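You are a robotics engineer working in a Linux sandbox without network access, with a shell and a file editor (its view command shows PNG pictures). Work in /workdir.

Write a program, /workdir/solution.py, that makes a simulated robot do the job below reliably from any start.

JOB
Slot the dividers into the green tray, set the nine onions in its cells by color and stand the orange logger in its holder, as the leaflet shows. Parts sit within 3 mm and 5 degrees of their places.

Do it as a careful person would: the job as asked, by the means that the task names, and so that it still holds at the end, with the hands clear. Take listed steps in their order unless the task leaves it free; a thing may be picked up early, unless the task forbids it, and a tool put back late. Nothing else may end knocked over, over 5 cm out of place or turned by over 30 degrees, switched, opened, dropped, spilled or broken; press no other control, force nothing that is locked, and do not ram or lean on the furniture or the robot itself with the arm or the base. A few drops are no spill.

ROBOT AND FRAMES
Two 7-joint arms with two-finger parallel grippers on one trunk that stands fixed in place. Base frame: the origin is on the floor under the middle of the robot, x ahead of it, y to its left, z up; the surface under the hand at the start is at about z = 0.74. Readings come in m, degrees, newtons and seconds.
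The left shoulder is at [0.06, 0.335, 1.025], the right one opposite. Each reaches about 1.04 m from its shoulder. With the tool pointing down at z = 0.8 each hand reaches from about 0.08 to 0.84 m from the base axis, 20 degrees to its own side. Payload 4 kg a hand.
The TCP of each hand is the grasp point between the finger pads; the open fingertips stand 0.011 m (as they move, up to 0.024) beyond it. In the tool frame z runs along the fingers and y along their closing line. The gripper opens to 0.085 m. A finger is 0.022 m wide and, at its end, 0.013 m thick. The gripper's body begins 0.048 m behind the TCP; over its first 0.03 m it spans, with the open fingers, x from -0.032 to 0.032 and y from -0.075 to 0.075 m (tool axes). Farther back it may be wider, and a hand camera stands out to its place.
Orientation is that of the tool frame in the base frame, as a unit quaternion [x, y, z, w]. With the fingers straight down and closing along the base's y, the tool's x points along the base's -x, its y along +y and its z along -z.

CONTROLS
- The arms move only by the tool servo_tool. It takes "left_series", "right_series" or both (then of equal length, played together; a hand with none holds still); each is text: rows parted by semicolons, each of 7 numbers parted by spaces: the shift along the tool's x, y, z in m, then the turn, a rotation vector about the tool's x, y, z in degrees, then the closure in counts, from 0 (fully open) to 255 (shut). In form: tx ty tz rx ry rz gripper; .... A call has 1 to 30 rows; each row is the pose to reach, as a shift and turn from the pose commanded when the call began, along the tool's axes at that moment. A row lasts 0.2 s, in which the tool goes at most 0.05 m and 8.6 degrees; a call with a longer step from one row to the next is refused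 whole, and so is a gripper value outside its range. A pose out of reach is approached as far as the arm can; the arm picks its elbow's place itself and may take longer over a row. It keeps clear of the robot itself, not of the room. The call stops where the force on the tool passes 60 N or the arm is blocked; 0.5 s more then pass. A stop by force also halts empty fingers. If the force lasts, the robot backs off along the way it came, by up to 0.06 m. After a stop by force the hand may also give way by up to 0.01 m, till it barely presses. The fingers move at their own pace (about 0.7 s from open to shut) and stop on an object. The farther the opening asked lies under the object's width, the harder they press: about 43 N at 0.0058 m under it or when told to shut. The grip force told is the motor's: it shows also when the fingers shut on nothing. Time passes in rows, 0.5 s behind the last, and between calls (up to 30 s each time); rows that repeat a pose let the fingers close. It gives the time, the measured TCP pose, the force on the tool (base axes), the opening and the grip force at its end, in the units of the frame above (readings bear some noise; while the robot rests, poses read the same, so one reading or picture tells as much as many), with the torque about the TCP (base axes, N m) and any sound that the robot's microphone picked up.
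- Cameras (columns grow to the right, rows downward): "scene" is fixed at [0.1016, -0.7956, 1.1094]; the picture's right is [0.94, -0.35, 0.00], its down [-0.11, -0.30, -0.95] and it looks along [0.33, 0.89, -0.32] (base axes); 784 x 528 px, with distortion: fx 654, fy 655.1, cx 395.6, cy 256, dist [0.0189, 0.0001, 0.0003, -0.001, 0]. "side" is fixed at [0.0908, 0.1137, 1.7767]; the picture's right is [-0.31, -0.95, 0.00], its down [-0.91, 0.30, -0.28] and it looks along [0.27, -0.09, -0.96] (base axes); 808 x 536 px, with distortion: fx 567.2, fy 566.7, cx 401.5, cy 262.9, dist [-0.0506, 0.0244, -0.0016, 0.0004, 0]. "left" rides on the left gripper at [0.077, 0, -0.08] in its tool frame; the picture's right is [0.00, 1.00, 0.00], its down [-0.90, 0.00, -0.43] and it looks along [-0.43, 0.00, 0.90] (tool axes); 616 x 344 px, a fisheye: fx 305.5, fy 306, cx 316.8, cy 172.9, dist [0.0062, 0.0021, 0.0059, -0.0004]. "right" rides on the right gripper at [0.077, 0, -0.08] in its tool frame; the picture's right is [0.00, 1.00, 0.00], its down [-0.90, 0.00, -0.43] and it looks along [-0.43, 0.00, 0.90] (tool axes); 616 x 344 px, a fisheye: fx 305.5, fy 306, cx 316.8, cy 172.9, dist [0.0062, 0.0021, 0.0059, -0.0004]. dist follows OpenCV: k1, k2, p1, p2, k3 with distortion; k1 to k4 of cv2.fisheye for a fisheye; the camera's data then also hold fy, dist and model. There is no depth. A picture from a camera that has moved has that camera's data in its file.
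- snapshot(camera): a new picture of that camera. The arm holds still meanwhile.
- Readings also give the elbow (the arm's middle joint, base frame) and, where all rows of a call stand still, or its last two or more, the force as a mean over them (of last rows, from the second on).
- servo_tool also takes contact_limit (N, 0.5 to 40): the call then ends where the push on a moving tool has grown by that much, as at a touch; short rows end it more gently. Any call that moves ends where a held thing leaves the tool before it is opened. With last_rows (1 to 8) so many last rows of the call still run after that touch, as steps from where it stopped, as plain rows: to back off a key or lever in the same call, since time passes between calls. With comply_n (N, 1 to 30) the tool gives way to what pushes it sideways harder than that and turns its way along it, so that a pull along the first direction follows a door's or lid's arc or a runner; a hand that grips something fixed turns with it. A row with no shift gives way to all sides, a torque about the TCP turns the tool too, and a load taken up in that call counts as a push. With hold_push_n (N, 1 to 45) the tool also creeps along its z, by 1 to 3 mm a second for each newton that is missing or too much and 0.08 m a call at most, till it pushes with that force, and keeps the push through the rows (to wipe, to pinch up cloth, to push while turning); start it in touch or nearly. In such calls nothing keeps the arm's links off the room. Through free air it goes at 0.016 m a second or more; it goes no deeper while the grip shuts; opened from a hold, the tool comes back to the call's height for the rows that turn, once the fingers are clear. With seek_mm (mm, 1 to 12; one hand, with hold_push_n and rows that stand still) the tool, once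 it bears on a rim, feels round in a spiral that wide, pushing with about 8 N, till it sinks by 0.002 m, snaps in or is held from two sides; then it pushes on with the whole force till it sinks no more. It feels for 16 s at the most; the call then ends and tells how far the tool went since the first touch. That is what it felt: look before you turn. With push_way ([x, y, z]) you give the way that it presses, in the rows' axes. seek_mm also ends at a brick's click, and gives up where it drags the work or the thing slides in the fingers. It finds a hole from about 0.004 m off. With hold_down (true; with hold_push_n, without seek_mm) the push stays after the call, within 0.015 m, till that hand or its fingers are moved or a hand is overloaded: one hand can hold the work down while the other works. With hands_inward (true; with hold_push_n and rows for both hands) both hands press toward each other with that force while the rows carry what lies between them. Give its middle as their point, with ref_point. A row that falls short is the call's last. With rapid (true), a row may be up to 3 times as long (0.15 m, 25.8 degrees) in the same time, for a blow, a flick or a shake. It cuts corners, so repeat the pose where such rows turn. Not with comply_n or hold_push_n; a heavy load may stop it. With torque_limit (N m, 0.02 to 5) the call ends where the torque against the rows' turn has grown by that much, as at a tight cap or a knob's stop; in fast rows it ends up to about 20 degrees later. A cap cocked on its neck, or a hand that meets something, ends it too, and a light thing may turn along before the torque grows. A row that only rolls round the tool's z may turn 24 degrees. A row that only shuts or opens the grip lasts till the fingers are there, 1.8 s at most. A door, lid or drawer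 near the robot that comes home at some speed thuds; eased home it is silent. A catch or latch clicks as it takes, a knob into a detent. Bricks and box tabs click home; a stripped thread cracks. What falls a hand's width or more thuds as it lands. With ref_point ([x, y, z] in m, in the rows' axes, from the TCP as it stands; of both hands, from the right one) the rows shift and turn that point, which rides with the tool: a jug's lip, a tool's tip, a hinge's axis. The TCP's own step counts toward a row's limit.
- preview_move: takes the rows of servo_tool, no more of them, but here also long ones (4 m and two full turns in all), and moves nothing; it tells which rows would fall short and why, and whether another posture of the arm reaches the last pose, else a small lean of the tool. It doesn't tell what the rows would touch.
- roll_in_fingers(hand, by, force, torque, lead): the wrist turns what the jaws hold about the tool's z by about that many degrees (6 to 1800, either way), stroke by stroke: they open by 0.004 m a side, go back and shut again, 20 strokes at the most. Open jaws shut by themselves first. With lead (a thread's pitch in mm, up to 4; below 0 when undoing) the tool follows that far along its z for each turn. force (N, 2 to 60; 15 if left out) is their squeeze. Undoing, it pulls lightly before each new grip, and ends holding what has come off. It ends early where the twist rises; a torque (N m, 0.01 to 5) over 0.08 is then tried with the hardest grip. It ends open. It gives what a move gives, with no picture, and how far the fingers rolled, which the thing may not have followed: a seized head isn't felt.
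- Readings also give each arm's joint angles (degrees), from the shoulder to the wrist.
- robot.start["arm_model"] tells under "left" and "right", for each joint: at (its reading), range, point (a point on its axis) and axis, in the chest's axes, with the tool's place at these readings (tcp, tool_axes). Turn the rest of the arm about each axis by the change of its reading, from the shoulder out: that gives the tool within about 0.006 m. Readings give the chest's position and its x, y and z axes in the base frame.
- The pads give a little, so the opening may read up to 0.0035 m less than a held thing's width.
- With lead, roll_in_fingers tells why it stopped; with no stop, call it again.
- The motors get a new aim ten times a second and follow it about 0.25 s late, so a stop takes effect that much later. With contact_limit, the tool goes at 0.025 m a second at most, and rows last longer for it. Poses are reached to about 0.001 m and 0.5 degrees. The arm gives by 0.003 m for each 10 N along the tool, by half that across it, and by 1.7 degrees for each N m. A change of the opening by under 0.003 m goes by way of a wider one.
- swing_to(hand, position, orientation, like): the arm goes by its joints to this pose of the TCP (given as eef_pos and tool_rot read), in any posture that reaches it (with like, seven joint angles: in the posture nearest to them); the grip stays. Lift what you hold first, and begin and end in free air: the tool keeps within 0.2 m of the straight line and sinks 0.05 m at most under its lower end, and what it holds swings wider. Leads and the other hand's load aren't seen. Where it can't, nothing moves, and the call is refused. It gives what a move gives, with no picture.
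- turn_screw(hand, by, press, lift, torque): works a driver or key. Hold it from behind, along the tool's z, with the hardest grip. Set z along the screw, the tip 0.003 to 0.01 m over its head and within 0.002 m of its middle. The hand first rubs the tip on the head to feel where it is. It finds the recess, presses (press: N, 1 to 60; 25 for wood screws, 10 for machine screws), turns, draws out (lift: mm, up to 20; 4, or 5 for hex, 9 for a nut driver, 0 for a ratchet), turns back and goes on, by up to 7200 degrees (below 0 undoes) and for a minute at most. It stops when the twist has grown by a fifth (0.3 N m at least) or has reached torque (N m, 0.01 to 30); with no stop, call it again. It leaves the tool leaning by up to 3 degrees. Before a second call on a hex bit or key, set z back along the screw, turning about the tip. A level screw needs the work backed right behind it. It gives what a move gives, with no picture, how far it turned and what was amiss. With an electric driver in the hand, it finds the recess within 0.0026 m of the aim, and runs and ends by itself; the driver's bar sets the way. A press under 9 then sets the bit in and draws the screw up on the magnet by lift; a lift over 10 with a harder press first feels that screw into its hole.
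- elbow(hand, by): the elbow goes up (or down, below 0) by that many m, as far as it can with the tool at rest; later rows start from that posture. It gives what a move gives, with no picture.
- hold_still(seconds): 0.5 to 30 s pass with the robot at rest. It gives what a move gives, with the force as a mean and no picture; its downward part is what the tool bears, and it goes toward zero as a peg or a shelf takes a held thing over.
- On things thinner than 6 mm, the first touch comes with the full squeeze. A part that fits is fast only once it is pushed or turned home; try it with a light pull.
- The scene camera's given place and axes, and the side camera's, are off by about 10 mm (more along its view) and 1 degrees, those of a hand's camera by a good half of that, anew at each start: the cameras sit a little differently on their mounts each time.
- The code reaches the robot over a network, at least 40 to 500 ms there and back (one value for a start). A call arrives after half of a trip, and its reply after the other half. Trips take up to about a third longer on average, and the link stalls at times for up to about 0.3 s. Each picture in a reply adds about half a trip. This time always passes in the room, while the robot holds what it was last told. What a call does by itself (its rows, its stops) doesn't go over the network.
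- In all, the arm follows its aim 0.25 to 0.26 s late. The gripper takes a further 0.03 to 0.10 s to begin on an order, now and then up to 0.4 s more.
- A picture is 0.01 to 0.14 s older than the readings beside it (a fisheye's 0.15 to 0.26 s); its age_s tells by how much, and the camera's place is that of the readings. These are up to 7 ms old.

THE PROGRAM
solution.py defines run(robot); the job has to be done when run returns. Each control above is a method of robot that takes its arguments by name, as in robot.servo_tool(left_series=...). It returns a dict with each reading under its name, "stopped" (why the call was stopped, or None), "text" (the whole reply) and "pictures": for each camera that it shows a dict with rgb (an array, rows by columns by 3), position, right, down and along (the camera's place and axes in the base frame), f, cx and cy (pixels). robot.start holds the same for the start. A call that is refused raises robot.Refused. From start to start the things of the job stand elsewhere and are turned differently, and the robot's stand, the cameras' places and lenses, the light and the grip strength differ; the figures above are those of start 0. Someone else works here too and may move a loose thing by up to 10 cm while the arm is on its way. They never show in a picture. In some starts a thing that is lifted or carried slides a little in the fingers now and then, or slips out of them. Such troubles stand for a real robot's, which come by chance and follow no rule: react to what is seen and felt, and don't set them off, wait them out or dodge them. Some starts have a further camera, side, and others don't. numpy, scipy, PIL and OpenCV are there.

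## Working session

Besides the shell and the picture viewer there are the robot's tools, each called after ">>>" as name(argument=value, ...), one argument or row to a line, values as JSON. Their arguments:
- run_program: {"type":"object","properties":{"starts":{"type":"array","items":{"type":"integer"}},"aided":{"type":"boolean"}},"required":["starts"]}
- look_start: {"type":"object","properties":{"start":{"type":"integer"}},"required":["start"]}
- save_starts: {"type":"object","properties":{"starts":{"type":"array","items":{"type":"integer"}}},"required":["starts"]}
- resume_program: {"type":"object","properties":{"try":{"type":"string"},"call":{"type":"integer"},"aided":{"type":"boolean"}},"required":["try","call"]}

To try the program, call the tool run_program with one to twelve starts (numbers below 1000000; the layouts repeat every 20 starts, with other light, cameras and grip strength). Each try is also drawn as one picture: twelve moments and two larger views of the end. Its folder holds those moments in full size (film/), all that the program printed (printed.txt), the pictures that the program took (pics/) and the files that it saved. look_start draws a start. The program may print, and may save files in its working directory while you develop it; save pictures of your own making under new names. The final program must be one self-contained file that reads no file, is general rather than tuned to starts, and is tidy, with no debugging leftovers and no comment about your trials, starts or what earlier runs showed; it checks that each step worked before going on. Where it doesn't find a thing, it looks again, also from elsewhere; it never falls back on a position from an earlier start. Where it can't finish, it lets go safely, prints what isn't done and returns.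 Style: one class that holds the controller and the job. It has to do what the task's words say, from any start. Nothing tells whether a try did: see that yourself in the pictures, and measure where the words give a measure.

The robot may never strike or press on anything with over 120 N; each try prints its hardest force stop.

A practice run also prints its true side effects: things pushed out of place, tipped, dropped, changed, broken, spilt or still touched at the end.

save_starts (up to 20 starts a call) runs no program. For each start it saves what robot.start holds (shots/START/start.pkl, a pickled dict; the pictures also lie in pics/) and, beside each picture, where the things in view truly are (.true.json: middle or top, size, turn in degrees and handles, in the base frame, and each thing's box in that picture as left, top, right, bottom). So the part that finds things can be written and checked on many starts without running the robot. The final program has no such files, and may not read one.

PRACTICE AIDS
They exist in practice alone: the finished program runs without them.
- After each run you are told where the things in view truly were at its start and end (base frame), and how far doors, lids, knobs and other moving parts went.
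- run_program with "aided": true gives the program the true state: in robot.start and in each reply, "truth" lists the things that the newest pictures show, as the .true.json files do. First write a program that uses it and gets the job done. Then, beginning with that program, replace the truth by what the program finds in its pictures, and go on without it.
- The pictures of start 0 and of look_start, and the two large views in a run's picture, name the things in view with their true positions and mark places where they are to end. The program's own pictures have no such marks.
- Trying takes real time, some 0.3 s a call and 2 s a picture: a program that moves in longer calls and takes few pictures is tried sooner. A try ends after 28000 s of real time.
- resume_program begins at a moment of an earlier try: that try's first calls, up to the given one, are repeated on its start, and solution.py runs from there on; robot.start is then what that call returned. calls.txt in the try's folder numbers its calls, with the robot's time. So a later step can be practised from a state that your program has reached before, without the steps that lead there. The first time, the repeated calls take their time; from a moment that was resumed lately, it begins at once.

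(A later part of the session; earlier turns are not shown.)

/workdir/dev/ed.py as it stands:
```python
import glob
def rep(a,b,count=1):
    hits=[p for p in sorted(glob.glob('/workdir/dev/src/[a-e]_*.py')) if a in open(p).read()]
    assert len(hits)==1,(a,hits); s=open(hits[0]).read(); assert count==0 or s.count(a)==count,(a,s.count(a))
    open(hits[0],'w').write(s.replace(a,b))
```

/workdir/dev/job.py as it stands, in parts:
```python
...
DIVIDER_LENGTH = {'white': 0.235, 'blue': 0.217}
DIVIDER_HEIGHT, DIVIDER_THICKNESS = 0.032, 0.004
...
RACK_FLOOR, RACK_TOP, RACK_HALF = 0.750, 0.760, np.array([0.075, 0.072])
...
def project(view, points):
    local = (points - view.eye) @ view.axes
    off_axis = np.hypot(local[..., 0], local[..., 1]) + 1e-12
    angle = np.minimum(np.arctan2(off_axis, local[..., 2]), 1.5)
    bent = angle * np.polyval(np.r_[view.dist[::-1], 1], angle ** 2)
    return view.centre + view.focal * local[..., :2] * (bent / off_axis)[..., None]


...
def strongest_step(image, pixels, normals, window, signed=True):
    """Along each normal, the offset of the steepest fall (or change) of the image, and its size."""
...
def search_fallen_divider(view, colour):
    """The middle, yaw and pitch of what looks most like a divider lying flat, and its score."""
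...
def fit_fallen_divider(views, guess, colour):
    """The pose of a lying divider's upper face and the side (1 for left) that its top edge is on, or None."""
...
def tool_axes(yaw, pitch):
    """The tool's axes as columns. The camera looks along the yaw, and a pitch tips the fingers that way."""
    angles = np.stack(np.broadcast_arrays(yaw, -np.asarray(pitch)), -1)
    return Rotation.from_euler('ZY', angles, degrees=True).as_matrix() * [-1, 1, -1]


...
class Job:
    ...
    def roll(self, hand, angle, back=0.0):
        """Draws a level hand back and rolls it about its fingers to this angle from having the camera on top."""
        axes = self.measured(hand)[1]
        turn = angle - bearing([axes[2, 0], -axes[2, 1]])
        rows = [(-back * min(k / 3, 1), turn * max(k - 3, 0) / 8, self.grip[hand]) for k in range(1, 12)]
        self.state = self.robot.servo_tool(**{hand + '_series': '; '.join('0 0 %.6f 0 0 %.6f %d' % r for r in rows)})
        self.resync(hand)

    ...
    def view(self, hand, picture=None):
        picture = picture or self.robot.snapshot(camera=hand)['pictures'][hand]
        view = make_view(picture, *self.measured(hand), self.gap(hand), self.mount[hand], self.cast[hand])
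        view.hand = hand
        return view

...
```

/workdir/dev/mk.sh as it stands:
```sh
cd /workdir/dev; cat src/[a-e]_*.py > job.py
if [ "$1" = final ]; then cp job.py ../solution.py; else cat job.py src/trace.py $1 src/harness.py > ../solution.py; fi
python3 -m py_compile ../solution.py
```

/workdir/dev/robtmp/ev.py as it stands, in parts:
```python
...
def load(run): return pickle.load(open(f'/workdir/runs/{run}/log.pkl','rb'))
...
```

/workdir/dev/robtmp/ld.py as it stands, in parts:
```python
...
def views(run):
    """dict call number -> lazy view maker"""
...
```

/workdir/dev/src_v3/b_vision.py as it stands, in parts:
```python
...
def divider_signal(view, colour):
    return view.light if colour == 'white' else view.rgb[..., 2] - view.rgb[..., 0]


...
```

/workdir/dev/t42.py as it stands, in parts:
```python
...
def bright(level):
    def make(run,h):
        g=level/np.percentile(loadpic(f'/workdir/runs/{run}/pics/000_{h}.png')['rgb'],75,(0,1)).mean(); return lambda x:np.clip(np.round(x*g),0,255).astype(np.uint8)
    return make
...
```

```bash
cd /workdir/dev; kill -- -$(cat /tmp/bash_jobs.1000/9e2712834b49/pid); cat ld.py ev.py; cat > t47.py <<'EOF'
from ev import *
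run,n,c=sys.argv[1],int(sys.argv[2]),sys.argv[3]
out,get=views(run); L=load(run); v=get(n)
g,s=search_fallen_divider(v,c); f=fit_fallen_divider([v],g,c); print(g,s,f)
im=cv2.resize(np.clip(v.rgb[...,::-1]*170,0,255).astype(np.uint8),None,fx=2,fy=2)
for pose,col in ((g,(0,255,0)),)+(((f.pose,(0,0,255)),) if f else ()):
    P=pose[:3]+(np.array([(-1,-1),(1,-1),(1,1),(-1,1)])*[DIVIDER_LENGTH[c]/2,0.016])@tool_axes(*pose[3:5])[:,:2].T
    Q=np.concatenate([np.linspace(a,b,15) for a,b in zip(P,np.roll(P,1,0))])
    for p in project(v,Q)*2+0.5: cv2.circle(im,tuple(p.astype(int)),1,col,-1)
cv2.imwrite('../view/a.png',im)
EOF
OMP_NUM_THREADS=1 python3 t47.py 029_start707 91 white
```

```text
"""load views from a run folder"""
from job import *
import re,json,glob,os,pickle
from mont import montage
np.set_printoptions(precision=4,suppress=True,linewidth=200)
def nums(s): return np.array([float(x) for x in re.findall(r'-?\d+\.?\d*(?:e-?\d+)?',s)])
def loadpic(p):
    d=json.load(open(p[:-4]+'.json')); d['rgb']=cv2.imread(p)[...,::-1].copy(); return d
M0=np.array([[0,-.9,-.43],[1,0,0],[0,-.43,.9]]); M0=Rotation.from_matrix(M0).as_matrix()
def views(run):
    """dict call number -> lazy view maker"""
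    d='/workdir/runs/'+run; lines=open(d+'/trace.txt').read().splitlines()
    pics=sorted(p for p in glob.glob(d+'/pics/*.png') if not os.path.basename(p).startswith('000')); pics.sort(key=lambda p:int(os.path.basename(p).split('_')[0]))
    last={}; out={}; mounts={}; k=0; cal=None
    for i,l in enumerate(lines):
        s=l.strip()
        m=re.match(r'#(\d+) ([lr])( \w+)? t\d+ \[(.*?)\].* gap (\S+)',s)
        if m: last[m[2]]=(nums(m[4]),float(m[5]))
        m=re.match(r'> calibrate\((\w+)',s)
        if m: cal=m[1]
        if cal and s.startswith('= fit_tray([view, view, view') and 'None' not in s:
            mounts[cal]=nums(s)[-6:]; cal=None
        m=re.match(r'#(\d+) snap (\w+)',s)
        if m:
            assert pics[k].endswith(m[2]+'.png'),(pics[k],s)
            nxt=[x.strip() for x in lines[i+1:i+4] if x.strip().startswith('=')]
            out[int(m[1])]=(m[2],pics[k],last[m[2][0]],nxt[0] if nxt and lines[i+1].strip().startswith('=') else ''); k+=1
    starts={h:loadpic(d+'/pics/000_%s.png'%h)['rgb'] for h in HANDS}
    def get(n,aug=lambda x:x):
        h,p,(tcp,gap),_=out[n]; pic=loadpic(p); pic['rgb']=aug(pic['rgb']); F=Rotation.from_matrix(np.c_[pic['right'],pic['down'],pic['along']]).as_matrix()
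        mount=mounts.get(h,np.r_[(np.array(pic['position'])-tcp)@F,0,0,0])
        v=make_view(pic,tcp,F@M0.T,gap,mount,np.percentile(aug(starts[h]),75,(0,1))); v.raw=pic['rgb']; v.hand=h; v.path=p; v.mount=mount; return v
    return out,get
def truth(n):
    T=[]
    for c in ['scene','left','right','side']:
        try: ts=json.load(open(f'/workdir/shots/{n%20}/pics/000_{c}.true.json'))['things']
        except: continue
        for t in ts:
            if not any(u['name']==t['name'] and u['centre']==t['centre'] for u in T): T.append(t)
    return T
def bgr(v): return v.raw[...,::-1].copy()
def mark(im,v,pts,col=(0,0,255),r=1,s=1):
    for p in project(v,np.reshape(pts,(-1,3))): cv2.circle(im,tuple(int(round(x)) for x in (p+.5)*s-.5),r,col,-1)
"""evaluate aided runs from log.pkl: final errors by the last truth seen of each thing"""
from ld import *
import sys
def body(t): return np.r_[np.array(t['centre'][:2])+turned([-0.016,0.0115],t['yaw']),t['yaw']]
def load(run): return pickle.load(open(f'/workdir/runs/{run}/log.pkl','rb'))
if __name__=='__main__':
    L=load(sys.argv[1]); T=[(i,r['truth']) for i,(n,k,r) in enumerate(L) if not isinstance(r,str) and 'truth' in r]
    print(len(T),len(L)); print(T[-2][0],T[-2][1][:2] if isinstance(T[-2][1],list) else T[-2][1])
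[0.4955 0.3438 0.764  4.     0.    ] 1.6993868350982666 namespace(pose=array([0.4948, 0.3481, 0.781 , 5.8334, 8.372 ]), top=1)
```

View /workdir/view/a.png

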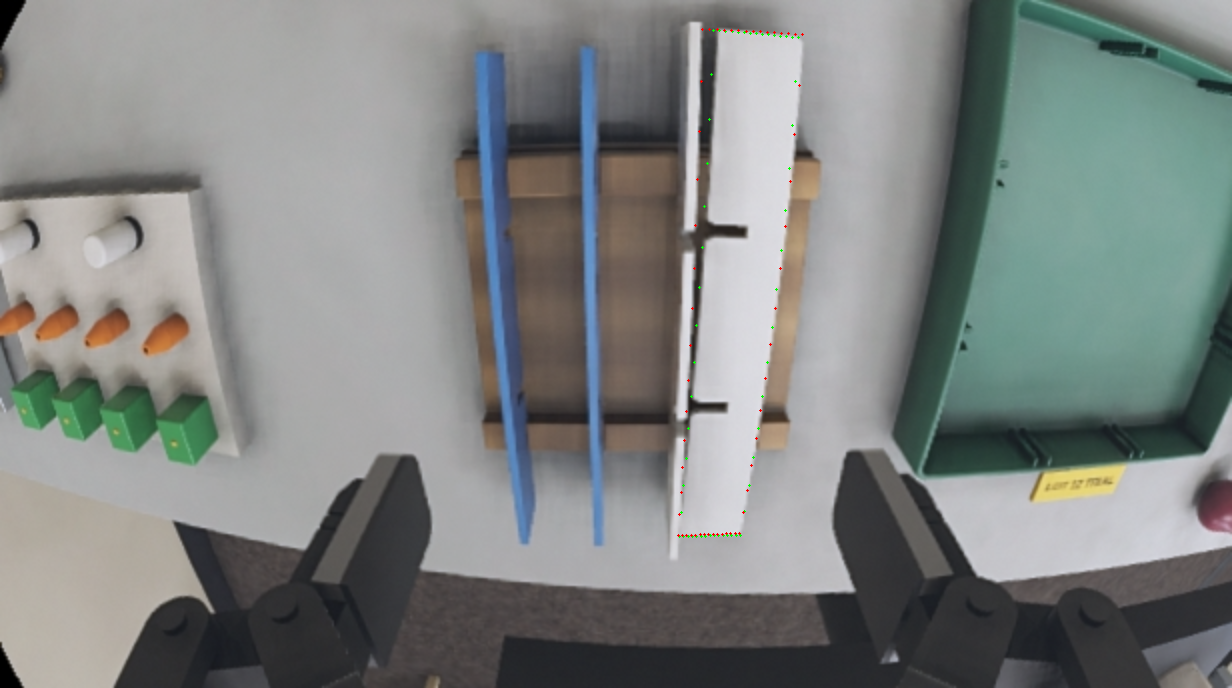

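```bash
cd /workdir/dev; cat > e12.py <<'EOF'
from ed import rep
rep('''def measure_divider(view, guess, colour):
    """The place of a divider that stands in the rack near the guess, found from its top edge, or None."""
    signal = view.light if colour == 'white' else view.rgb[..., 2] - view.rgb[..., 0]
    half, top = DIVIDER_LENGTH[colour] / 2, RACK_FLOOR + DIVIDER_HEIGHT
''','''def divider_signal(view, colour):
    """A picture in which dividers of this colour are bright."""
    return view.light if colour == 'white' else view.rgb[..., 2] - view.rgb[..., 0]


def measure_divider(view, guess, colour):
    """The place of a divider that stands in the rack near the guess, found from its top edge, or None."""
    signal, half, top = divider_signal(view, colour), DIVIDER_LENGTH[colour] / 2, RACK_FLOOR + DIVIDER_HEIGHT
''')
rep("offsets, size = strongest_step(view.rgb, pixels, normals, window, signed=False)\n            found = pixels + offsets[:, None] * normals\n            edges","offsets, size = strongest_step(divider_signal(view, colour), pixels, normals, window)\n            found = pixels + offsets[:, None] * normals\n            edges")
rep("for window in (6, 4, 3, 2):", "for window in (8, 5, 3, 2):")
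EOF
python3 e12.py; sh mk.sh x7.py
cat > t48.py <<'EOF'
from ev import *
for a in sys.argv[1:]:
    run,n,c=a.split(':'); n=int(n); out,get=views(run); L=load(run); v=get(n)
    t=[t for t in L[n][2]['truth'] if c+' divider' in t['name'] and t['tilt']>40][0]
    for d in ((0,0,0,0),(.002,.002,0,1),(-.002,.002,-.005,-1),(0,-.003,.008,0)):
        g=np.r_[np.add(t['centre'],[0,0,.002]),t['yaw'],0]+np.r_[d,0]; f=fit_fallen_divider([v],g,c)
        print(a,*([np.round((f.pose[:3]-t['centre'])*1e3,1),f.pose[4].round(1),f.top] if f else [None]),end=' | ')
    print()
EOF
OMP_NUM_THREADS=1 python3 t48.py 029_start707:91:white 027_start703:94:white 027_start701:241:white 027_start701:245:blue 027_start702:390:blue 027_start704:207:blue 027_start705:562:white | sed 's/0[0-9][0-9]_start//g'
```

```text
707:91:white [-0.3  0.7  5.1] 1.9 1 | 707:91:white [-0.3  0.7  5.1] 1.9 1 | 707:91:white [-0.3  0.7  5.1] 1.9 1 | 707:91:white [-0.3  0.7  5.2] 1.9 1 | 
703:94:white [ 2.5 -1.2  5.9] -0.2 -1 | 703:94:white [ 2.6 -1.2  6. ] -0.2 -1 | 703:94:white [ 2.5 -1.2  6. ] -0.2 -1 | 703:94:white [ 2.5 -1.2  6. ] -0.2 -1 | 
701:241:white [-2.2 -1.5 -0.7] 0.1 -1 | 701:241:white [1.5 1.2 4. ] 0.2 -1 | 701:241:white [-3.5 -2.3 -1.8] 0.3 -1 | 701:241:white [1.5 1.1 3.8] 0.1 -1 | 
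701:245:blue [-0.4 -0.3  0.7] -0.7 1 | 701:245:blue [-0.4 -0.3  0.7] -0.7 1 | 701:245:blue [-0.4 -0.3  0.7] -0.7 1 | 701:245:blue [-0.4 -0.3  0.7] -0.7 1 | 
702:390:blue [-0.8 -0.2  1.3] -0.2 -1 | 702:390:blue [-0.8 -0.2  1.3] -0.2 -1 | 702:390:blue [-0.8 -0.2  1.3] -0.2 -1 | 702:390:blue [-0.8 -0.2  1.4] -0.2 -1 | 
704:207:blue [-0.1 -0.2  1.4] -0.0 -1 | 704:207:blue [-0.1 -0.2  1.4] 0.0 -1 | 704:207:blue [-0.1 -0.2  1.4] -0.0 -1 | 704:207:blue [-0.1 -0.2  1.4] -0.0 -1 | 
705:562:white [0.2 0.  2.9] 10.2 1 | 705:562:white [0.2 0.5 2.5] 9.1 1 | 705:562:white [ 0.1 -0.1  2.6] 10.1 1 | 705:562:white [0.2 0.6 2.1] 8.6 1 | 
```

>>> run_program(
  starts=[710,711,712,713],
  aided=true,
)

```text
start 710: the program ran to its end; ended at 1627 s after 740 calls; force stops 0; side effects: none; picture: runs/031_start710/film.png
truly, at the start (base frame, m): trial tray middle [0.538, 0.129, 0.758], turned -91.0 degrees; white divider middle [0.5, 0.409, 0.766], turned 31.0 degrees; blue divider middle [0.462, 0.47, 0.766], turned 31.0 degrees; white divider middle [0.519, 0.378, 0.766], turned 31.0 degrees; blue divider middle [0.481, 0.439, 0.766], turned 31.0 degrees; humidity logger middle [0.701, 0.46, 0.769], turned 48.0 degrees; small white onion middle [0.473, -0.167, 0.761], turned -101.0 degrees; small brown onion middle [0.607, -0.23, 0.762], turned -72.0 degrees; small red onion middle [0.391, -0.067, 0.761], turned 143.0 degrees; small brown onion middle [0.597, -0.069, 0.762], turned 5.0 degrees; small red onion middle [0.358, -0.329, 0.761], turned 117.0 degrees; small white onion middle [0.633, -0.148, 0.761], turned 92.0 degrees; small red onion middle [0.518, -0.275, 0.761], turned 44.0 degrees; small white onion middle [0.482, -0.066, 0.761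], turned 143.0 degrees; small brown onion middle [0.388, -0.151, 0.762], turned 153.0 degrees; wooden comb stand middle [0.491, 0.424, 0.75], turned -59.0 degrees
truly, at the end (base frame, m): trial tray middle [0.54, 0.143, 0.758], turned -90.0 degrees; white divider middle [0.522, 0.308, 0.742], turned 7.0 degrees; blue divider middle [0.462, 0.474, 0.766], turned 30.0 degrees; white divider middle [0.588, 0.158, 0.761], turned -90.0 degrees; blue divider middle [0.48, 0.443, 0.766], turned 30.0 degrees; humidity logger middle [0.701, 0.46, 0.769], turned 48.0 degrees; small white onion middle [0.473, -0.167, 0.761], turned -101.0 degrees; small brown onion middle [0.607, -0.23, 0.762], turned -72.0 degrees; small red onion middle [0.391, -0.067, 0.761], turned 143.0 degrees; small brown onion middle [0.597, -0.069, 0.762], turned 5.0 degrees; small red onion middle [0.358, -0.329, 0.761], turned 117.0 degrees; small white onion middle [0.633, -0.148, 0.761], turned 92.0 degrees; small red onion middle [0.518, -0.275, 0.761], turned 44.0 degrees; small white onion middle [0.482, -0.066, 0.761], turned 143.0 degrees; small brown onion middle [0.388, -0.151, 0.762], turned 153.0 degrees; brown mailer left front ear middle [0.377, -0.636, 0.741], turned to -0.0 degrees (shut 90.0, open 0.0)
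truly, parts that move: brown mailer left front ear turns from 90 (shut) to 0 (open) degrees: -0 at the start, -0 to -0 on the way, -0 at the end
drop white 0.41 [(array([ -40., -103.]), 0.742, -17, 90)]
A step failed: the fallen white divider could not be stood up.
A step failed: the left arm could not finish a move.
A step failed: the fallen white divider could not be stood up.
A step failed: the fallen white divider could not be stood up.
A step failed: the fallen white divider could not be stood up.
A step failed: the fallen white divider could not be stood up.
FAULT fill_slot ('white', (0.0, -0.037, 0.0)) the fallen white divider could not be stood up
calls 741 secs 1555 fails ["'the fallen white divider could not be stood up'", "'the fingers met something above the white divid", "'the fingers missed the white divider')", "'the left arm could not finish a move')"]

start 711: the program ran to its end; ended at 1862 s after 883 calls; force stops 0; side effects: none; picture: runs/031_start711/film.png
truly, at the start (base frame, m): trial tray middle [0.416, 0.137, 0.758], turned -94.0 degrees; white divider middle [0.425, 0.394, 0.766], turned -20.0 degrees; blue divider middle [0.45, 0.462, 0.766], turned -20.0 degrees; white divider middle [0.412, 0.36, 0.766], turned -20.0 degrees; blue divider middle [0.437, 0.428, 0.766], turned -20.0 degrees; humidity logger middle [0.693, 0.285, 0.769], turned 164.0 degrees; small white onion middle [0.444, -0.246, 0.761], turned -77.0 degrees; small brown onion middle [0.554, -0.245, 0.762], turned -69.0 degrees; small red onion middle [0.351, -0.071, 0.761], turned 149.0 degrees; small brown onion middle [0.527, -0.059, 0.762], turned 31.0 degrees; small red onion middle [0.335, -0.293, 0.761], turned -151.0 degrees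; small white onion middle [0.531, -0.138, 0.761], turned 159.0 degrees; small red onion middle [0.5, -0.365, 0.761], turned 81.0 degrees; small white onion middle [0.437, -0.079, 0.761], turned 160.0 degrees; small brown onion middle [0.36, -0.181, 0.762], turned 171.0 degrees; leaflet middle [0.752, 0.011, 0.873], turned -103.0 degrees
truly, at the end (base frame, m): trial tray middle [0.416, 0.119, 0.758], turned -92.0 degrees; white divider middle [0.428, 0.406, 0.762], turned -20.0 degrees; blue divider middle [0.45, 0.46, 0.766], turned -20.0 degrees; white divider middle [0.412, 0.358, 0.766], turned -20.0 degrees; blue divider middle [0.438, 0.426, 0.766], turned -20.0 degrees; humidity logger middle [0.693, 0.285, 0.769], turned 164.0 degrees; small white onion middle [0.444, -0.246, 0.761], turned -77.0 degrees; small brown onion middle [0.554, -0.245, 0.762], turned -69.0 degrees; small red onion middle [0.351, -0.071, 0.761], turned 149.0 degrees; small brown onion middle [0.527, -0.059, 0.762], turned 31.0 degrees; small red onion middle [0.335, -0.293, 0.761], turned -151.0 degrees; small white onion middle [0.531, -0.138, 0.761], turned 159.0 degrees; small red onion middle [0.5, -0.365, 0.761], turned 81.0 degrees; small white onion middle [0.437, -0.079, 0.761], turned 160.0 degrees; small brown onion middle [0.36, -0.181, 0.762], turned 171.0 degrees; driver module middle [0.364, 0.671, 0.764], turned -90.0 degrees
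truly, parts that move: brown mailer left inner wall turns from 90 (shut) to 0 (open) degrees: 0 at the start, 0 to 0 on the way, 0 at the end
drop white 0.32 [(array([ 36., -97.]), 0.742, 7, 90)]
A step failed: the white divider would not go into its slot.
A step failed: the fallen white divider could not be stood up.
A step failed: the fallen white divider could not be stood up.
A step failed: the fallen white divider could not be stood up.
A step failed: the fallen white divider could not be stood up.
A step failed: the fallen white divider could not be stood up.
FAULT fill_slot ('white', (0.0, 0.037, 0.0)) the fallen white divider could not be stood up
calls 884 secs 1865 fails ["'the fallen white divider could not be stood up'", "'the fingers met something above the white divid", "'the white divider would not go into its slot')"]

start 712: the program ran to its end; ended at 608 s after 352 calls; force stops 0; side effects: none; picture: runs/031_start712/film.png
truly, at the start (base frame, m): trial tray middle [0.45, 0.041, 0.758], turned -88.0 degrees; white divider middle [0.473, 0.293, 0.766], turned 7.0 degrees; blue divider middle [0.464, 0.365, 0.766], turned 7.0 degrees; white divider middle [0.477, 0.257, 0.766], turned 7.0 degrees; blue divider middle [0.469, 0.329, 0.766], turned 7.0 degrees; humidity logger middle [0.651, 0.166, 0.769], turned 119.0 degrees; small white onion middle [0.426, -0.265, 0.761], turned 3.0 degrees; small brown onion middle [0.609, -0.229, 0.762], turned -98.0 degrees; small red onion middle [0.31, -0.156, 0.761], turned -42.0 degrees; small brown onion middle [0.557, -0.147, 0.762], turned -4.0 degrees; small red onion middle [0.495, -0.469, 0.761], turned -75.0 degrees; small white onion middle [0.516, -0.304, 0.761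], turned 166.0 degrees; small red onion middle [0.436, -0.353, 0.761], turned -25.0 degrees; small white onion middle [0.404, -0.19, 0.761], turned 151.0 degrees; small brown onion middle [0.348, -0.271, 0.762], turned 65.0 degrees; wooden comb stand middle [0.471, 0.311, 0.75], turned -83.0 degrees
truly, at the end (base frame, m): trial tray middle [0.45, 0.03, 0.758], turned -88.0 degrees; white divider middle [0.471, 0.312, 0.762], turned 8.0 degrees; blue divider middle [0.466, 0.372, 0.766], turned 5.0 degrees; white divider middle [0.475, 0.275, 0.762], turned 9.0 degrees; blue divider middle [0.47, 0.337, 0.766], turned 5.0 degrees; humidity logger middle [0.651, 0.166, 0.769], turned 119.0 degrees; small white onion middle [0.426, -0.265, 0.761], turned 3.0 degrees; small brown onion middle [0.609, -0.229, 0.762], turned -98.0 degrees; small red onion middle [0.31, -0.156, 0.761], turned -42.0 degrees; small brown onion middle [0.557, -0.147, 0.762], turned -4.0 degrees; small red onion middle [0.495, -0.469, 0.761], turned -75.0 degrees; small white onion middle [0.516, -0.304, 0.761], turned 166.0 degrees; small red onion middle [0.436, -0.353, 0.761], turned -25.0 degrees; small white onion middle [0.404, -0.19, 0.761], turned 151.0 degrees; small brown onion middle [0.348, -0.271, 0.762], turned 65.0 degrees; driver module middle [0.364, 0.571, 0.764], turned -90.0 degrees
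truly, parts that move: brown mailer left inner wall turns from 90 (shut) to 0 (open) degrees: 0 at the start, 0 to 0 on the way, 0 at the end
drop white 0.25 [(array([-15., -99.]), 0.742, -6, 90)]
A step failed: the fingers met something above the white divider.
A step failed: no white divider was found in the rack.
A step failed: no white divider was found in the rack.
A step failed: no white divider was found in the rack.
A step failed: no white divider was found in the rack.
A step failed: no white divider was found in the rack.
FAULT fill_slot ('white', (0.0, 0.037, 0.0)) no white divider was found in the rack
calls 353 secs 715 fails ["'no white divider was found in the rack')", "'the fingers met something above the white divid"]

start 713: the program ran to its end; ended at 895 s after 405 calls; force stops 0; side effects: none; picture: runs/031_start713/film.png
truly, at the start (base frame, m): trial tray middle [0.461, 0.096, 0.758], turned -94.0 degrees; white divider middle [0.53, 0.356, 0.766], turned 3.0 degrees; blue divider middle [0.526, 0.427, 0.766], turned 3.0 degrees; white divider middle [0.532, 0.32, 0.766], turned 3.0 degrees; blue divider middle [0.528, 0.391, 0.766], turned 3.0 degrees; humidity logger middle [0.77, 0.325, 0.769], turned -180.0 degrees; small white onion middle [0.405, -0.192, 0.761], turned 68.0 degrees; small brown onion middle [0.521, -0.279, 0.762], turned -108.0 degrees; small red onion middle [0.325, -0.146, 0.761], turned 150.0 degrees; small brown onion middle [0.558, -0.124, 0.762], turned -4.0 degrees; small red onion middle [0.31, -0.311, 0.761], turned 99.0 degrees; small white onion middle [0.534, -0.205, 0.761], turned -108.0 degrees; small red onion middle [0.412, -0.273, 0.761], turned -169.0 degrees; small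 white onion middle [0.409, -0.099, 0.761], turned 132.0 degrees; small brown onion middle [0.324, -0.231, 0.762], turned 64.0 degrees; leaflet middle [0.728, 0.057, 0.873], turned -94.0 degrees
truly, at the end (base frame, m): trial tray middle [0.461, 0.095, 0.758], turned -94.0 degrees; white divider middle [0.511, 0.107, 0.761], turned -94.0 degrees; blue divider middle [0.526, 0.428, 0.766], turned 3.0 degrees; white divider middle [0.49, 0.23, 0.793], turned -39.0 degrees; blue divider middle [0.528, 0.392, 0.766], turned 3.0 degrees; humidity logger middle [0.77, 0.325, 0.769], turned -180.0 degrees; small white onion middle [0.405, -0.192, 0.761], turned 68.0 degrees; small brown onion middle [0.521, -0.279, 0.762], turned -108.0 degrees; small red onion middle [0.325, -0.146, 0.761], turned 150.0 degrees; small brown onion middle [0.558, -0.124, 0.762], turned -4.0 degrees; small red onion middle [0.31, -0.311, 0.761], turned 99.0 degrees; small white onion middle [0.534, -0.205, 0.761], turned -108.0 degrees; small red onion middle [0.412, -0.273, 0.761], turned -169.0 degrees; small white onion middle [0.409, -0.099, 0.761], turned 132.0 degrees; small brown onion middle [0.324, -0.231, 0.762], turned 64.0 degrees; driver module middle [0.364, 0.621, 0.764], turned -90.0 degrees
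truly, parts that move: brown mailer left inner wall turns from 90 (shut) to 0 (open) degrees: 0 at the start, 0 to 0 on the way, 0 at the end
drop white 0.44 [(array([ -45., -142.]), 0.793, -42, 0)]
A step failed: no white divider was found in the rack.
A step failed: no white divider was found in the rack.
A step failed: no white divider was found in the rack.
A step failed: no white divider was found in the rack.
A step failed: no white divider was found in the rack.
A step failed: no white divider was found in the rack.
FAULT fill_slot ('white', (0.0, -0.037, 0.0)) no white divider was found in the rack
calls 406 secs 1159 fails ["'no white divider was found in the rack')"]
```

```bash
cd /workdir/runs; cut_() { awk '/### drop/{f=1} f' $1/trace.txt | grep -v "snap\|fit_tray\|find_tray" | sed -e 's/ J \[[^]]*\]//' -e 's/  */ /g' | cut -c1-170; }; cut_ 031_start710 | awk '/retrieve_divider/{f=1} f' | head -75
```

```text
 > retrieve_divider(left, white)
 > find_fallen_divider(left, white)
 #85 l t211 [0.5257, 0.2918, 0.9691] F [0.37, 0.1, 0.0] M [-0.03, 0.0, 0.02] gap 0.0853 
 #86 l t214 [0.5381, 0.4328, 0.9106] F [-0.2, -0.5, 0.6] M [-0.03, -0.01, 0.06] gap 0.0853 
 = measure_divider(view, [ 0.4996 0.4086 211.6252], white) -> None
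 #88 l t217 [0.5424, 0.4158, 0.9702] F [-0.1, 0.0, -1.1] M [-0.03, 0.0, 0.03] gap 0.0853 
 = search_fallen_divider(view, white) -> [[ 0.5165 0.3182 0.744 16. 0. ], 1.6581]
 #90 l t227 [0.5657, 0.332, 0.9112] F [-0.1, 0.5, 0.0] M [0.02, 0.0, -0.02] gap 0.0853 
 #92 l t229 [0.5467, 0.3262, 0.9708] F [0.0, 0.3, -0.3] M [-0.01, 0.01, 0.01] gap 0.0853 
 = fit_fallen_divider([view, view], [ 0.5165 0.3182 0.744 196. 0. ], white) -> {pose=[ 0.5148 0.3177 0.7433 196.2338 0.3585] top=-1}
 < find_fallen_divider {pose=[ 0.5148 0.3177 0.7433 196.2338 0.3585] top=-1}
 > grasp(left, [ 0.515 0.3178 0.7635 196.2338 0.3585], white divider, [0.5148 0.3177 0.7413], 0.032, 0.01, [[-0.1175, 0, 0.02, 0.02], [0.1175, 0, 0.02, 0.02]])
 #94 l t232 [0.5467, 0.3263, 0.9705] F [-0.12, -0.14, -0.06] M [-0.03, -0.01, 0.01] gap 0.0419 
 #95 l t234 [0.5142, 0.3182, 0.879] F [-0.3, 0.1, 0.4] M [0.01, 0.01, -0.01] gap 0.0419 
 #96 l t236 [0.5141, 0.3172, 0.8048] F [-0.3, -1.0, 0.6] M [0.02, 0.03, -0.01] gap 0.0419 
 #97 l t239 [0.5147, 0.3176, 0.7718] F [-0.4, 0.4, 0.3] M [0.04, 0.01, -0.02] gap 0.0419 STOP row 10 (left hand): the force on the tool changed by as much as 
 ! grasp RuntimeError('the fingers met something above the white divider')
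 #98 l t241 [0.5145, 0.3169, 0.8803] F [-0.1, -0.2, 0.3] M [0.02, 0.0, 0.02] gap 0.0419 
 > drag_clear(left, [ 0.5148 0.3177 0.7433 196.2338 0.3585])
 #99 l t243 [0.5149, 0.3169, 0.8802] F [0.14, -0.11, 0.18] M [0.0, -0.01, 0.0] gap 0.0001 
 #100 l t244 [0.5142, 0.3215, 0.8801] F [0.1, -0.5, -0.1] M [0.0, 0.0, -0.02] gap 0.0001 
 #101 l t246 [0.5144, 0.3219, 0.8065] F [-0.7, -0.7, 0.7] M [-0.01, -0.01, 0.0] gap 0.0001 
 #102 l t251 [0.5138, 0.321, 0.7677] F [-0.5, -0.5, 0.6] M [0.01, 0.04, 0.01] gap 0.0001 STOP row 22 (left hand): the force on the tool changed by as much as 
 #103 l t253 [0.5147, 0.3222, 0.7678] F [0.5, -0.4, 1.6] M [0.0, -0.05, 0.05] gap 0.0001 
 #104 l t255 [0.5083, 0.3383, 0.7678] F [-0.6, -0.8, 0.5] M [-0.02, 0.0, -0.01] gap 0.0001 
 #105 l t258 [0.5096, 0.3384, 0.8803] F [0.9, -0.8, -0.4] M [-0.03, -0.01, -0.02] gap 0.0001 
 > find_fallen_divider(left, white)
 #106 l t260 [0.5091, 0.3385, 0.8798] F [0.01, -0.08, -0.08] M [-0.01, 0.02, 0.01] gap 0.0851 
 #107 l t262 [0.5387, 0.4316, 0.911] F [0.3, -0.2, 0.1] M [0.0, -0.03, 0.03] gap 0.0851 
 = measure_divider(view, [ 0.4996 0.4086 211.6252], white) -> None
 #109 l t265 [0.5408, 0.4164, 0.9708] F [-0.2, -0.1, -0.2] M [-0.01, 0.03, 0.01] gap 0.0851 
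 = search_fallen_divider(view, white) -> [[ 0.5127 0.3267 0.744 18. 0. ], 1.7174]
 #111 l t274 [0.5609, 0.3431, 0.9103] F [0.9, 0.5, 0.0] M [-0.01, 0.0, -0.01] gap 0.0851 
 #113 l t276 [0.5426, 0.3369, 0.9702] F [0.0, -0.7, -0.9] M [-0.01, 0.01, -0.04] gap 0.0851 
 = fit_fallen_divider([view, view], [ 0.5127 0.3267 0.744 198. 0. ], white) -> {pose=[ 0.5125 0.3272 0.7425 197.7423 0.85 ] top=-1}
 < find_fallen_divider {pose=[ 0.5125 0.3272 0.7425 197.7423 0.85 ] top=-1}
 > grasp(left, [ 0.5128 0.3273 0.7636 197.7423 0.85 ], white divider, [0.5124 0.3272 0.7405], 0.032, 0.01, [[-0.1175, 0, 0.02, 0.02], [0.1175, 0, 0.02, 0.02]])
 #115 l t278 [0.5426, 0.3371, 0.9699] F [0.22, 0.11, -0.16] M [0.01, -0.01, 0.02] gap 0.042 
 #116 l t280 [0.5124, 0.3278, 0.8809] F [0.1, 0.0, 0.0] M [0.01, -0.01, -0.01] gap 0.042 
 #117 l t282 [0.5121, 0.3266, 0.8024] F [-0.7, -0.2, -0.4] M [0.01, 0.03, 0.03] gap 0.042 
 #118 l t285 [0.5122, 0.3267, 0.7722] F [-0.1, 0.8, 0.7] M [0.0, 0.03, 0.0] gap 0.042 STOP row 10 (left hand): the force on the tool changed by as much as 
 ! grasp RuntimeError('the fingers met something above the white divider')
 #119 l t288 [0.5118, 0.3276, 0.8798] F [-0.2, -0.2, -0.2] M [-0.01, 0.03, 0.02] gap 0.042 
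 > drag_clear(left, [ 0.5125 0.3272 0.7425 197.7423 0.85 ])
 #120 l t289 [0.5118, 0.3275, 0.8795] F [-0.02, -0.13, 0.22] M [0.01, -0.02, 0.01] gap 0.0001 
 #121 l t291 [0.5141, 0.3243, 0.8805] F [-0.5, 0.7, 0.6] M [0.0, 0.02, 0.01] gap 0.0001 
 #122 l t293 [0.5133, 0.3234, 0.806] F [-0.2, -1.3, 0.2] M [0.01, 0.02, 0.06] gap 0.0001 
 #123 l t298 [0.5142, 0.3232, 0.7678] F [-0.4, 0.1, 1.3] M [0.0, 0.05, 0.01] gap 0.0001 STOP row 21 (left hand): the force on the tool changed by as much as 
 #124 l t299 [0.5145, 0.3232, 0.7678] F [0.1, 0.2, 2.5] M [0.04, -0.02, 0.01] gap 0.0001 
 #125 l t302 [0.5193, 0.3064, 0.7679] F [-0.8, 0.4, 2.8] M [-0.03, -0.01, 0.02] gap 0.0001 
 #126 l t304 [0.5188, 0.3062, 0.8807] F [-0.3, 0.8, -0.1] M [0.04, 0.01, 0.01] gap 0.0001 
 > find_fallen_divider(left, white)
 #127 l t306 [0.5187, 0.3062, 0.8805] F [-0.3, -0.02, 0.02] M [-0.02, 0.03, 0.01] gap 0.0846 
 #128 l t308 [0.5385, 0.433, 0.9097] F [-0.4, -0.7, -0.4] M [-0.01, 0.0, -0.01] gap 0.0846 
 = measure_divider(view, [ 0.4996 0.4086 211.6252], white) -> None
 #130 l t311 [0.5415, 0.4159, 0.9696] F [-0.4, 0.3, 0.3] M [0.0, -0.03, 0.01] gap 0.0846 
 = search_fallen_divider(view, white) -> [[ 0.5577 0.3222 0.744 18. 0. ], 1.5462]
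 #132 l t322 [0.6054, 0.3372, 0.9102] F [0.0, 0.2, -0.3] M [0.01, -0.06, 0.0] gap 0.0846 
 #134 l t324 [0.5855, 0.3311, 0.9706] F [0.3, 0.4, 0.0] M [-0.02, 0.0, 0.02] gap 0.0846 
 = fit_fallen_divider([view, view], [ 0.5577 0.3222 0.744 198. 0. ], white) -> {pose=[ 0.5168 0.3098 0.7418 197.7852 1.0311] top=-1}
 < find_fallen_divider {pose=[ 0.5168 0.3098 0.7418 197.7852 1.0311] top=-1}
 > grasp(left, [ 0.5171 0.3099 0.7636 197.7852 1.0311], white divider, [0.5167 0.3097 0.7398], 0.032, 0.01, [[-0.1175, 0, 0.02, 0.02], [0.1175, 0, 0.02, 0.02]])
 #136 l t326 [0.5854, 0.331, 0.9701] F [-0.02, -0.01, 0.09] M [-0.03, 0.01, -0.02] gap 0.0426 
 #137 l t328 [0.5165, 0.3099, 0.8803] F [-0.4, -0.5, -0.1] M [0.02, -0.04, 0.0] gap 0.0426 
 #138 l t330 [0.5167, 0.31, 0.8032] F [0.0, -0.5, 0.1] M [0.03, -0.02, -0.02] gap 0.0426 
 #139 l t333 [0.5158, 0.3099, 0.7632] F [0.1, -0.6, 0.1] M [0.0, -0.04, 0.02] gap 0.0428 
 #140 l t335 [0.517, 0.3109, 0.768] F [-0.59, 0.0, 8.01] M [0.05, -0.04, -0.05] gap 0.0 
 ! grasp RuntimeError('the fingers missed the white divider')
 #141 l t337 [0.517, 0.3108, 0.7684] F [0.03, -0.14, 0.88] M [-0.02, -0.04, 0.02] gap 0.008 
 #142 l t340 [0.5167, 0.3109, 0.8804] F [-0.7, 0.1, -0.1] M [0.01, 0.03, -0.02] gap 0.008 
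 > drag_clear(left, [ 0.5168 0.3098 0.7418 197.7852 1.0311])
 #143 l t341 [0.5166, 0.3108, 0.8803] F [0.23, 0.26, -0.1] M [0.03, 0.03, 0.0] gap 0.0 
 #144 l t342 [0.5156, 0.3145, 0.8802] F [-0.2, 0.2, -0.4] M [-0.02, -0.01, 0.01] gap 0.0 
 #145 l t344 [0.5168, 0.3139, 0.805] F [0.8, -1.2, -0.1] M [0.02, -0.01, -0.01] gap 0.0 
 #146 l t349 [0.5156, 0.3137, 0.7678] F [0.2, -0.5, 0.4] M [0.01, 0.0, -0.02] gap 0.0 STOP row 21 (left hand): the force on the tool changed by as much as 
```

```bash
cd /workdir/runs; cut_() { awk '/### drop/{f=1} f' $1/trace.txt | grep -v "snap\|fit_tray\|find_tray" | sed -e 's/ J \[[^]]*\]//' -e 's/  */ /g' | cut -c1-170; }; cut_ 031_start711 | awk '/retrieve_divider/{f=1} f' | head -110
```

```text
 > retrieve_divider(left, white)
 > find_fallen_divider(left, white)
 #54 l t136 [0.4572, 0.3019, 0.9698] F [-0.28, 0.07, 0.17] M [0.01, 0.01, 0.0] gap 0.0848 
 #55 l t138 [0.4674, 0.3792, 0.9103] F [-0.3, 0.8, 0.3] M [0.04, 0.03, 0.01] gap 0.0848 
 = measure_divider(view, [ 0.4245 0.394 159.6875], white) -> None
 #57 l t140 [0.4667, 0.4004, 0.9701] F [0.1, 0.2, -0.2] M [-0.02, -0.01, -0.05] gap 0.0848 
 = search_fallen_divider(view, white) -> [[ 0.4272 0.3108 0.744 166. 0. ], 1.6756]
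 #59 l t150 [0.4758, 0.298, 0.9101] F [-0.2, 0.2, -0.2] M [0.0, 0.0, -0.02] gap 0.0848 
 #61 l t152 [0.4563, 0.3025, 0.9702] F [0.2, -0.1, 0.9] M [0.0, 0.03, 0.04] gap 0.0848 
 = fit_fallen_divider([view, view], [ 0.4272 0.3108 0.744 166. 0. ], white) -> {pose=[ 0.4268 0.3114 0.7431 166.0676 0.2447] top=-1}
 < find_fallen_divider {pose=[ 0.4268 0.3114 0.7431 166.0676 0.2447] top=-1}
 > grasp(left, [ 0.4269 0.3114 0.7635 166.0676 0.2447], white divider, [0.4268 0.3114 0.7411], 0.032, 0.01, [[-0.1175, 0, 0.02, 0.02], [0.1175, 0, 0.02, 0.02]])
 #63 l t154 [0.4564, 0.3025, 0.97] F [0.05, 0.03, 0.16] M [0.01, -0.01, -0.01] gap 0.0425 
 #64 l t156 [0.4271, 0.3115, 0.8796] F [0.1, 0.9, 0.1] M [0.02, -0.03, 0.01] gap 0.0425 
 #65 l t158 [0.4262, 0.312, 0.8035] F [0.4, 0.3, 0.0] M [-0.04, -0.01, 0.0] gap 0.0425 
 #66 l t161 [0.4269, 0.3114, 0.772] F [-0.6, 0.0, 0.5] M [0.02, -0.02, 0.01] gap 0.0425 STOP row 10 (left hand): the force on the tool changed by as much as 
 ! grasp RuntimeError('the fingers met something above the white divider')
 #67 l t163 [0.4264, 0.3111, 0.8801] F [-0.7, -0.6, -0.7] M [0.02, 0.01, 0.01] gap 0.0425 
 > drag_clear(left, [ 0.4268 0.3114 0.7431 166.0676 0.2447])
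 #68 l t165 [0.4264, 0.311, 0.88] F [-0.05, 0.14, -0.2] M [0.01, 0.01, 0.02] gap 0.0 
 #69 l t166 [0.4257, 0.3075, 0.88] F [0.0, -0.5, 0.1] M [-0.02, -0.03, -0.01] gap 0.0 
 #70 l t168 [0.4252, 0.3078, 0.8068] F [0.1, 0.7, 0.9] M [-0.01, 0.0, 0.0] gap 0.0 
 #71 l t173 [0.4258, 0.3071, 0.7727] F [-1.1, 1.9, -0.1] M [0.03, -0.03, 0.01] gap 0.0 STOP row 19 (left hand): the force on the tool changed by as much as 
 #72 l t174 [0.426, 0.3072, 0.7722] F [0.3, 0.8, 1.1] M [-0.05, 0.03, 0.02] gap 0.0 
 #73 l t176 [0.4226, 0.2927, 0.7739] F [0.6, 5.2, 5.3] M [-0.16, 0.06, -0.01] gap 0.0 
 #74 l t179 [0.4207, 0.2899, 0.8803] F [0.0, -0.8, -0.1] M [0.03, -0.03, 0.0] gap 0.0 
 > find_fallen_divider(left, white)
 #75 l t181 [0.4208, 0.2901, 0.8799] F [-0.12, 0.03, 0.03] M [0.0, 0.0, -0.01] gap 0.0847 
 #76 l t183 [0.4668, 0.3794, 0.9095] F [0.4, -0.3, 0.8] M [-0.03, -0.01, -0.03] gap 0.0847 
 = measure_divider(view, [ 0.4245 0.394 159.6875], white) -> None
 #78 l t185 [0.4661, 0.4012, 0.9704] F [-0.2, 0.0, 0.2] M [0.0, 0.0, -0.03] gap 0.0847 
 = search_fallen_divider(view, white) -> [[ 0.4261 0.312 0.744 166. 0. ], 1.7071]
 #80 l t194 [0.4744, 0.3, 0.9101] F [0.4, -0.5, 0.5] M [-0.03, -0.01, 0.03] gap 0.0847 
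 #82 l t196 [0.4559, 0.3047, 0.9698] F [-0.3, 0.7, -0.5] M [0.01, 0.01, 0.03] gap 0.0847 
 = fit_fallen_divider([view, view], [ 0.4261 0.312 0.744 166. 0. ], white) -> {pose=[ 0.4271 0.3114 0.7431 166.0647 0.2953] top=-1}
 < find_fallen_divider {pose=[ 0.4271 0.3114 0.7431 166.0647 0.2953] top=-1}
 > grasp(left, [ 0.4273 0.3113 0.7635 166.0647 0.2953], white divider, [0.4271 0.3114 0.7411], 0.032, 0.01, [[-0.1175, 0, 0.02, 0.02], [0.1175, 0, 0.02, 0.02]])
 #84 l t198 [0.4559, 0.3048, 0.9695] F [-0.08, -0.12, 0.19] M [-0.04, 0.03, -0.01] gap 0.0425 
 #85 l t200 [0.4267, 0.3127, 0.8802] F [1.3, -1.0, 0.2] M [-0.01, -0.03, -0.03] gap 0.0425 
 #86 l t202 [0.427, 0.3124, 0.8041] F [0.9, 0.2, -0.8] M [0.01, -0.03, 0.0] gap 0.0425 
 #87 l t205 [0.4269, 0.3119, 0.7719] F [-0.6, 0.1, 1.7] M [0.05, 0.01, 0.0] gap 0.0425 STOP row 10 (left hand): the force on the tool changed by as much as 
 ! grasp RuntimeError('the fingers met something above the white divider')
 #88 l t208 [0.4273, 0.3117, 0.88] F [-0.3, -0.6, -0.4] M [0.01, -0.05, 0.0] gap 0.0425 
 > drag_clear(left, [ 0.4271 0.3114 0.7431 166.0647 0.2953])
 #89 l t209 [0.4273, 0.3117, 0.8799] F [0.05, 0.21, -0.03] M [-0.01, 0.01, 0.02] gap 0.0 
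 #90 l t210 [0.4266, 0.308, 0.8798] F [-0.3, 0.4, -0.8] M [0.01, -0.04, -0.01] gap 0.0 
 #91 l t212 [0.4259, 0.3074, 0.8066] F [-0.5, -0.1, 0.3] M [-0.02, 0.0, 0.01] gap 0.0 
 #92 l t217 [0.4269, 0.307, 0.7678] F [-0.4, -0.4, 1.6] M [0.0, 0.0, 0.04] gap 0.0 STOP row 22 (left hand): the force on the tool changed by as much as 
 #93 l t218 [0.4268, 0.3071, 0.7678] F [-1.5, 0.2, 2.5] M [-0.02, 0.03, 0.02] gap 0.0 
 #94 l t221 [0.4227, 0.2913, 0.7677] F [0.5, 2.9, 2.8] M [-0.05, 0.04, -0.03] gap 0.0 
 #95 l t224 [0.4227, 0.2903, 0.8804] F [-0.1, -0.3, 0.8] M [0.01, 0.0, -0.03] gap 0.0 
 > find_fallen_divider(left, white)
 #96 l t226 [0.4226, 0.2903, 0.8802] F [0.12, -0.11, 0.09] M [-0.04, 0.03, 0.02] gap 0.0849 
 #97 l t228 [0.4674, 0.3786, 0.9106] F [-0.2, -0.3, 0.4] M [0.01, 0.03, 0.02] gap 0.0849 
 = measure_divider(view, [ 0.4245 0.394 159.6875], white) -> None
 #99 l t230 [0.4672, 0.4012, 0.9698] F [0.3, -0.3, 0.0] M [0.02, 0.0, 0.0] gap 0.0849 
 = search_fallen_divider(view, white) -> [[ 0.4238 0.2978 0.744 166. 0. ], 1.6959]
 #101 l t239 [0.4728, 0.2866, 0.9096] F [0.4, -0.6, 0.3] M [0.02, -0.01, 0.02] gap 0.0849 
 #103 l t241 [0.4529, 0.2908, 0.97] F [-0.2, 0.4, 0.1] M [-0.02, 0.01, 0.0] gap 0.0849 
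 = fit_fallen_divider([view, view], [ 0.4238 0.2978 0.744 166. 0. ], white) -> {pose=[ 0.4232 0.2976 0.7436 166.1343 -0.2112] top=-1}
 < find_fallen_divider {pose=[ 0.4232 0.2976 0.7436 166.1343 -0.2112] top=-1}
 > grasp(left, [ 0.4231 0.2976 0.7634 166.1343 -0.2112], white divider, [0.4232 0.2976 0.7416], 0.032, 0.01, [[-0.1175, 0, 0.02, 0.02], [0.1175, 0, 0.02, 0.02]])
 #105 l t243 [0.453, 0.2908, 0.9696] F [-0.23, 0.13, 0.13] M [0.01, 0.0, -0.02] gap 0.0417 
 #106 l t245 [0.4232, 0.2976, 0.8801] F [0.3, 0.1, -0.1] M [0.01, -0.01, -0.02] gap 0.0417 
 #107 l t247 [0.4231, 0.2983, 0.803] F [0.3, -1.6, -0.1] M [-0.02, 0.02, 0.0] gap 0.0417 
 #108 l t250 [0.4227, 0.2979, 0.7687] F [-0.4, 0.6, 1.5] M [0.05, 0.0, 0.03] gap 0.0421 STOP row 11 (left hand): the force on the tool changed by as much as 
 ! grasp RuntimeError('the fingers met something above the white divider')
 #109 l t252 [0.4234, 0.298, 0.8796] F [0.6, 0.8, 0.6] M [-0.01, -0.01, 0.04] gap 0.0416 
 > drag_clear(left, [ 0.4232 0.2976 0.7436 166.1343 -0.2112])
 #110 l t254 [0.4233, 0.298, 0.8795] F [-0.07, -0.24, -0.17] M [-0.02, 0.0, -0.03] gap 0.0003 
 #111 l t255 [0.4244, 0.3013, 0.8797] F [-0.4, 0.2, 0.2] M [0.01, 0.0, 0.0] gap 0.0003 
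 #112 l t257 [0.4238, 0.3013, 0.8075] F [-0.1, 0.3, 0.5] M [0.0, -0.01, -0.02] gap 0.0003 
 #113 l t262 [0.4241, 0.302, 0.7679] F [0.0, -0.1, 1.2] M [-0.01, 0.06, 0.01] gap 0.0003 STOP row 22 (left hand): the force on the tool changed by as much as 
 #114 l t263 [0.4247, 0.3012, 0.7677] F [0.4, 0.8, 2.3] M [0.04, 0.04, -0.01] gap 0.0003 
 #115 l t266 [0.4285, 0.3187, 0.7677] F [0.3, -0.4, 2.7] M [-0.01, 0.06, 0.0] gap 0.0003 
 #116 l t269 [0.4286, 0.3189, 0.8799] F [-0.1, -0.1, 0.6] M [-0.01, -0.03, 0.0] gap 0.0003 
 > find_fallen_divider(left, white)
 #117 l t270 [0.4286, 0.3189, 0.8798] F [0.07, 0.01, 0.0] M [0.0, -0.03, 0.01] gap 0.0849 
 #118 l t272 [0.4672, 0.3783, 0.9094] F [-0.6, 0.7, -0.2] M [-0.01, 0.0, 0.0] gap 0.0849 
 = measure_divider(view, [ 0.4245 0.394 159.6875], white) -> None
 #120 l t275 [0.468, 0.4003, 0.9698] F [0.3, -0.2, -0.3] M [0.01, 0.02, 0.05] gap 0.0849 
 = search_fallen_divider(view, white) -> [[ 0.4265 0.3129 0.744 166. 0. ], 1.7236]
 #122 l t284 [0.4753, 0.2998, 0.9097] F [0.3, -0.4, 0.4] M [-0.01, 0.04, 0.0] gap 0.0849 
 #124 l t286 [0.4564, 0.3052, 0.9701] F [-0.5, -0.6, 0.1] M [0.0, 0.0, 0.02] gap 0.0849 
 = fit_fallen_divider([view, view], [ 0.4265 0.3129 0.744 166. 0. ], white) -> {pose=[ 0.4273 0.3137 0.742 166.1295 0.8561] top=-1}
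 < find_fallen_divider {pose=[ 0.4273 0.3137 0.742 166.1295 0.8561] top=-1}
 > grasp(left, [ 0.4277 0.3137 0.7636 166.1295 0.8561], white divider, [0.4273 0.3137 0.74 ], 0.032, 0.01, [[-0.1175, 0, 0.02, 0.02], [0.1175, 0, 0.02, 0.02]])
 #126 l t288 [0.4565, 0.3052, 0.9698] F [-0.28, -0.04, -0.12] M [0.02, 0.05, -0.01] gap 0.0418 
 #127 l t290 [0.4283, 0.3137, 0.8805] F [0.1, 0.3, -0.7] M [0.01, 0.02, 0.04] gap 0.0418 
 #128 l t292 [0.4277, 0.3131, 0.8032] F [-0.9, 0.7, -0.4] M [0.02, 0.0, -0.01] gap 0.0418 
 #129 l t294 [0.4264, 0.3137, 0.7724] F [-0.6, -0.9, 1.5] M [0.03, -0.04, 0.0] gap 0.0418 STOP row 10 (left hand): the force on the tool changed by as much as 
 ! grasp RuntimeError('the fingers met something above the white divider')
 #130 l t297 [0.4283, 0.3138, 0.8797] F [0.2, -0.5, 0.1] M [0.04, 0.01, 0.0] gap 0.0418 
 > drag_clear(left, [ 0.4273 0.3137 0.742 166.1295 0.8561])
 #131 l t298 [0.4283, 0.3138, 0.8795] F [0.24, 0.24, -0.19] M [-0.01, 0.03, -0.04] gap 0.0 
 #132 l t300 [0.4277, 0.3096, 0.8795] F [0.3, 0.2, -0.4] M [0.01, -0.01, -0.01] gap 0.0 
 #133 l t302 [0.4279, 0.3097, 0.8051] F [-0.8, -0.1, 0.1] M [0.0, -0.02, 0.0] gap 0.0 
 #134 l t307 [0.427, 0.3098, 0.7678] F [0.5, -0.9, 0.1] M [0.05, 0.03, 0.0] gap 0.0 STOP row 21 (left hand): the force on the tool changed by as much as 
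 #135 l t308 [0.4271, 0.3098, 0.7678] F [-0.6, 1.0, 2.6] M [0.01, -0.01, 0.01] gap 0.0 
 #136 l t310 [0.4233, 0.2927, 0.7678] F [0.4, 0.7, 4.5] M [0.0, -0.02, -0.01] gap 0.0 
 #137 l t313 [0.4228, 0.292, 0.8802] F [0.0, 0.2, 0.7] M [0.0, 0.0, 0.03] gap 0.0 
 > find_fallen_divider(left, white)
 #138 l t315 [0.4228, 0.292, 0.8801] F [-0.03, 0.06, -0.01] M [0.01, 0.0, -0.01] gap 0.0853 
 #139 l t316 [0.4681, 0.3782, 0.9089] F [1.1, 0.7, 0.7] M [0.03, -0.01, 0.01] gap 0.0853 
 = measure_divider(view, [ 0.4245 0.394 159.6875], white) -> None
 #141 l t319 [0.4673, 0.4003, 0.97] F [-0.2, -0.1, -1.5] M [0.01, 0.0, 0.0] gap 0.0853 
 = search_fallen_divider(view, white) -> [[ 0.4236 0.2964 0.744 166. 0. ], 1.6717]
 #143 l t329 [0.4723, 0.2836, 0.9089] F [0.1, 0.5, 0.2] M [0.01, -0.02, 0.01] gap 0.0853 
 #145 l t331 [0.4531, 0.289, 0.9701] F [-0.3, 0.7, 0.0] M [-0.02, -0.03, 0.02] gap 0.0853 
 = fit_fallen_divider([view, view], [ 0.4236 0.2964 0.744 166. 0. ], white) -> {pose=[ 0.4234 0.2969 0.7435 166.6763 0.059 ] top=-1}
```

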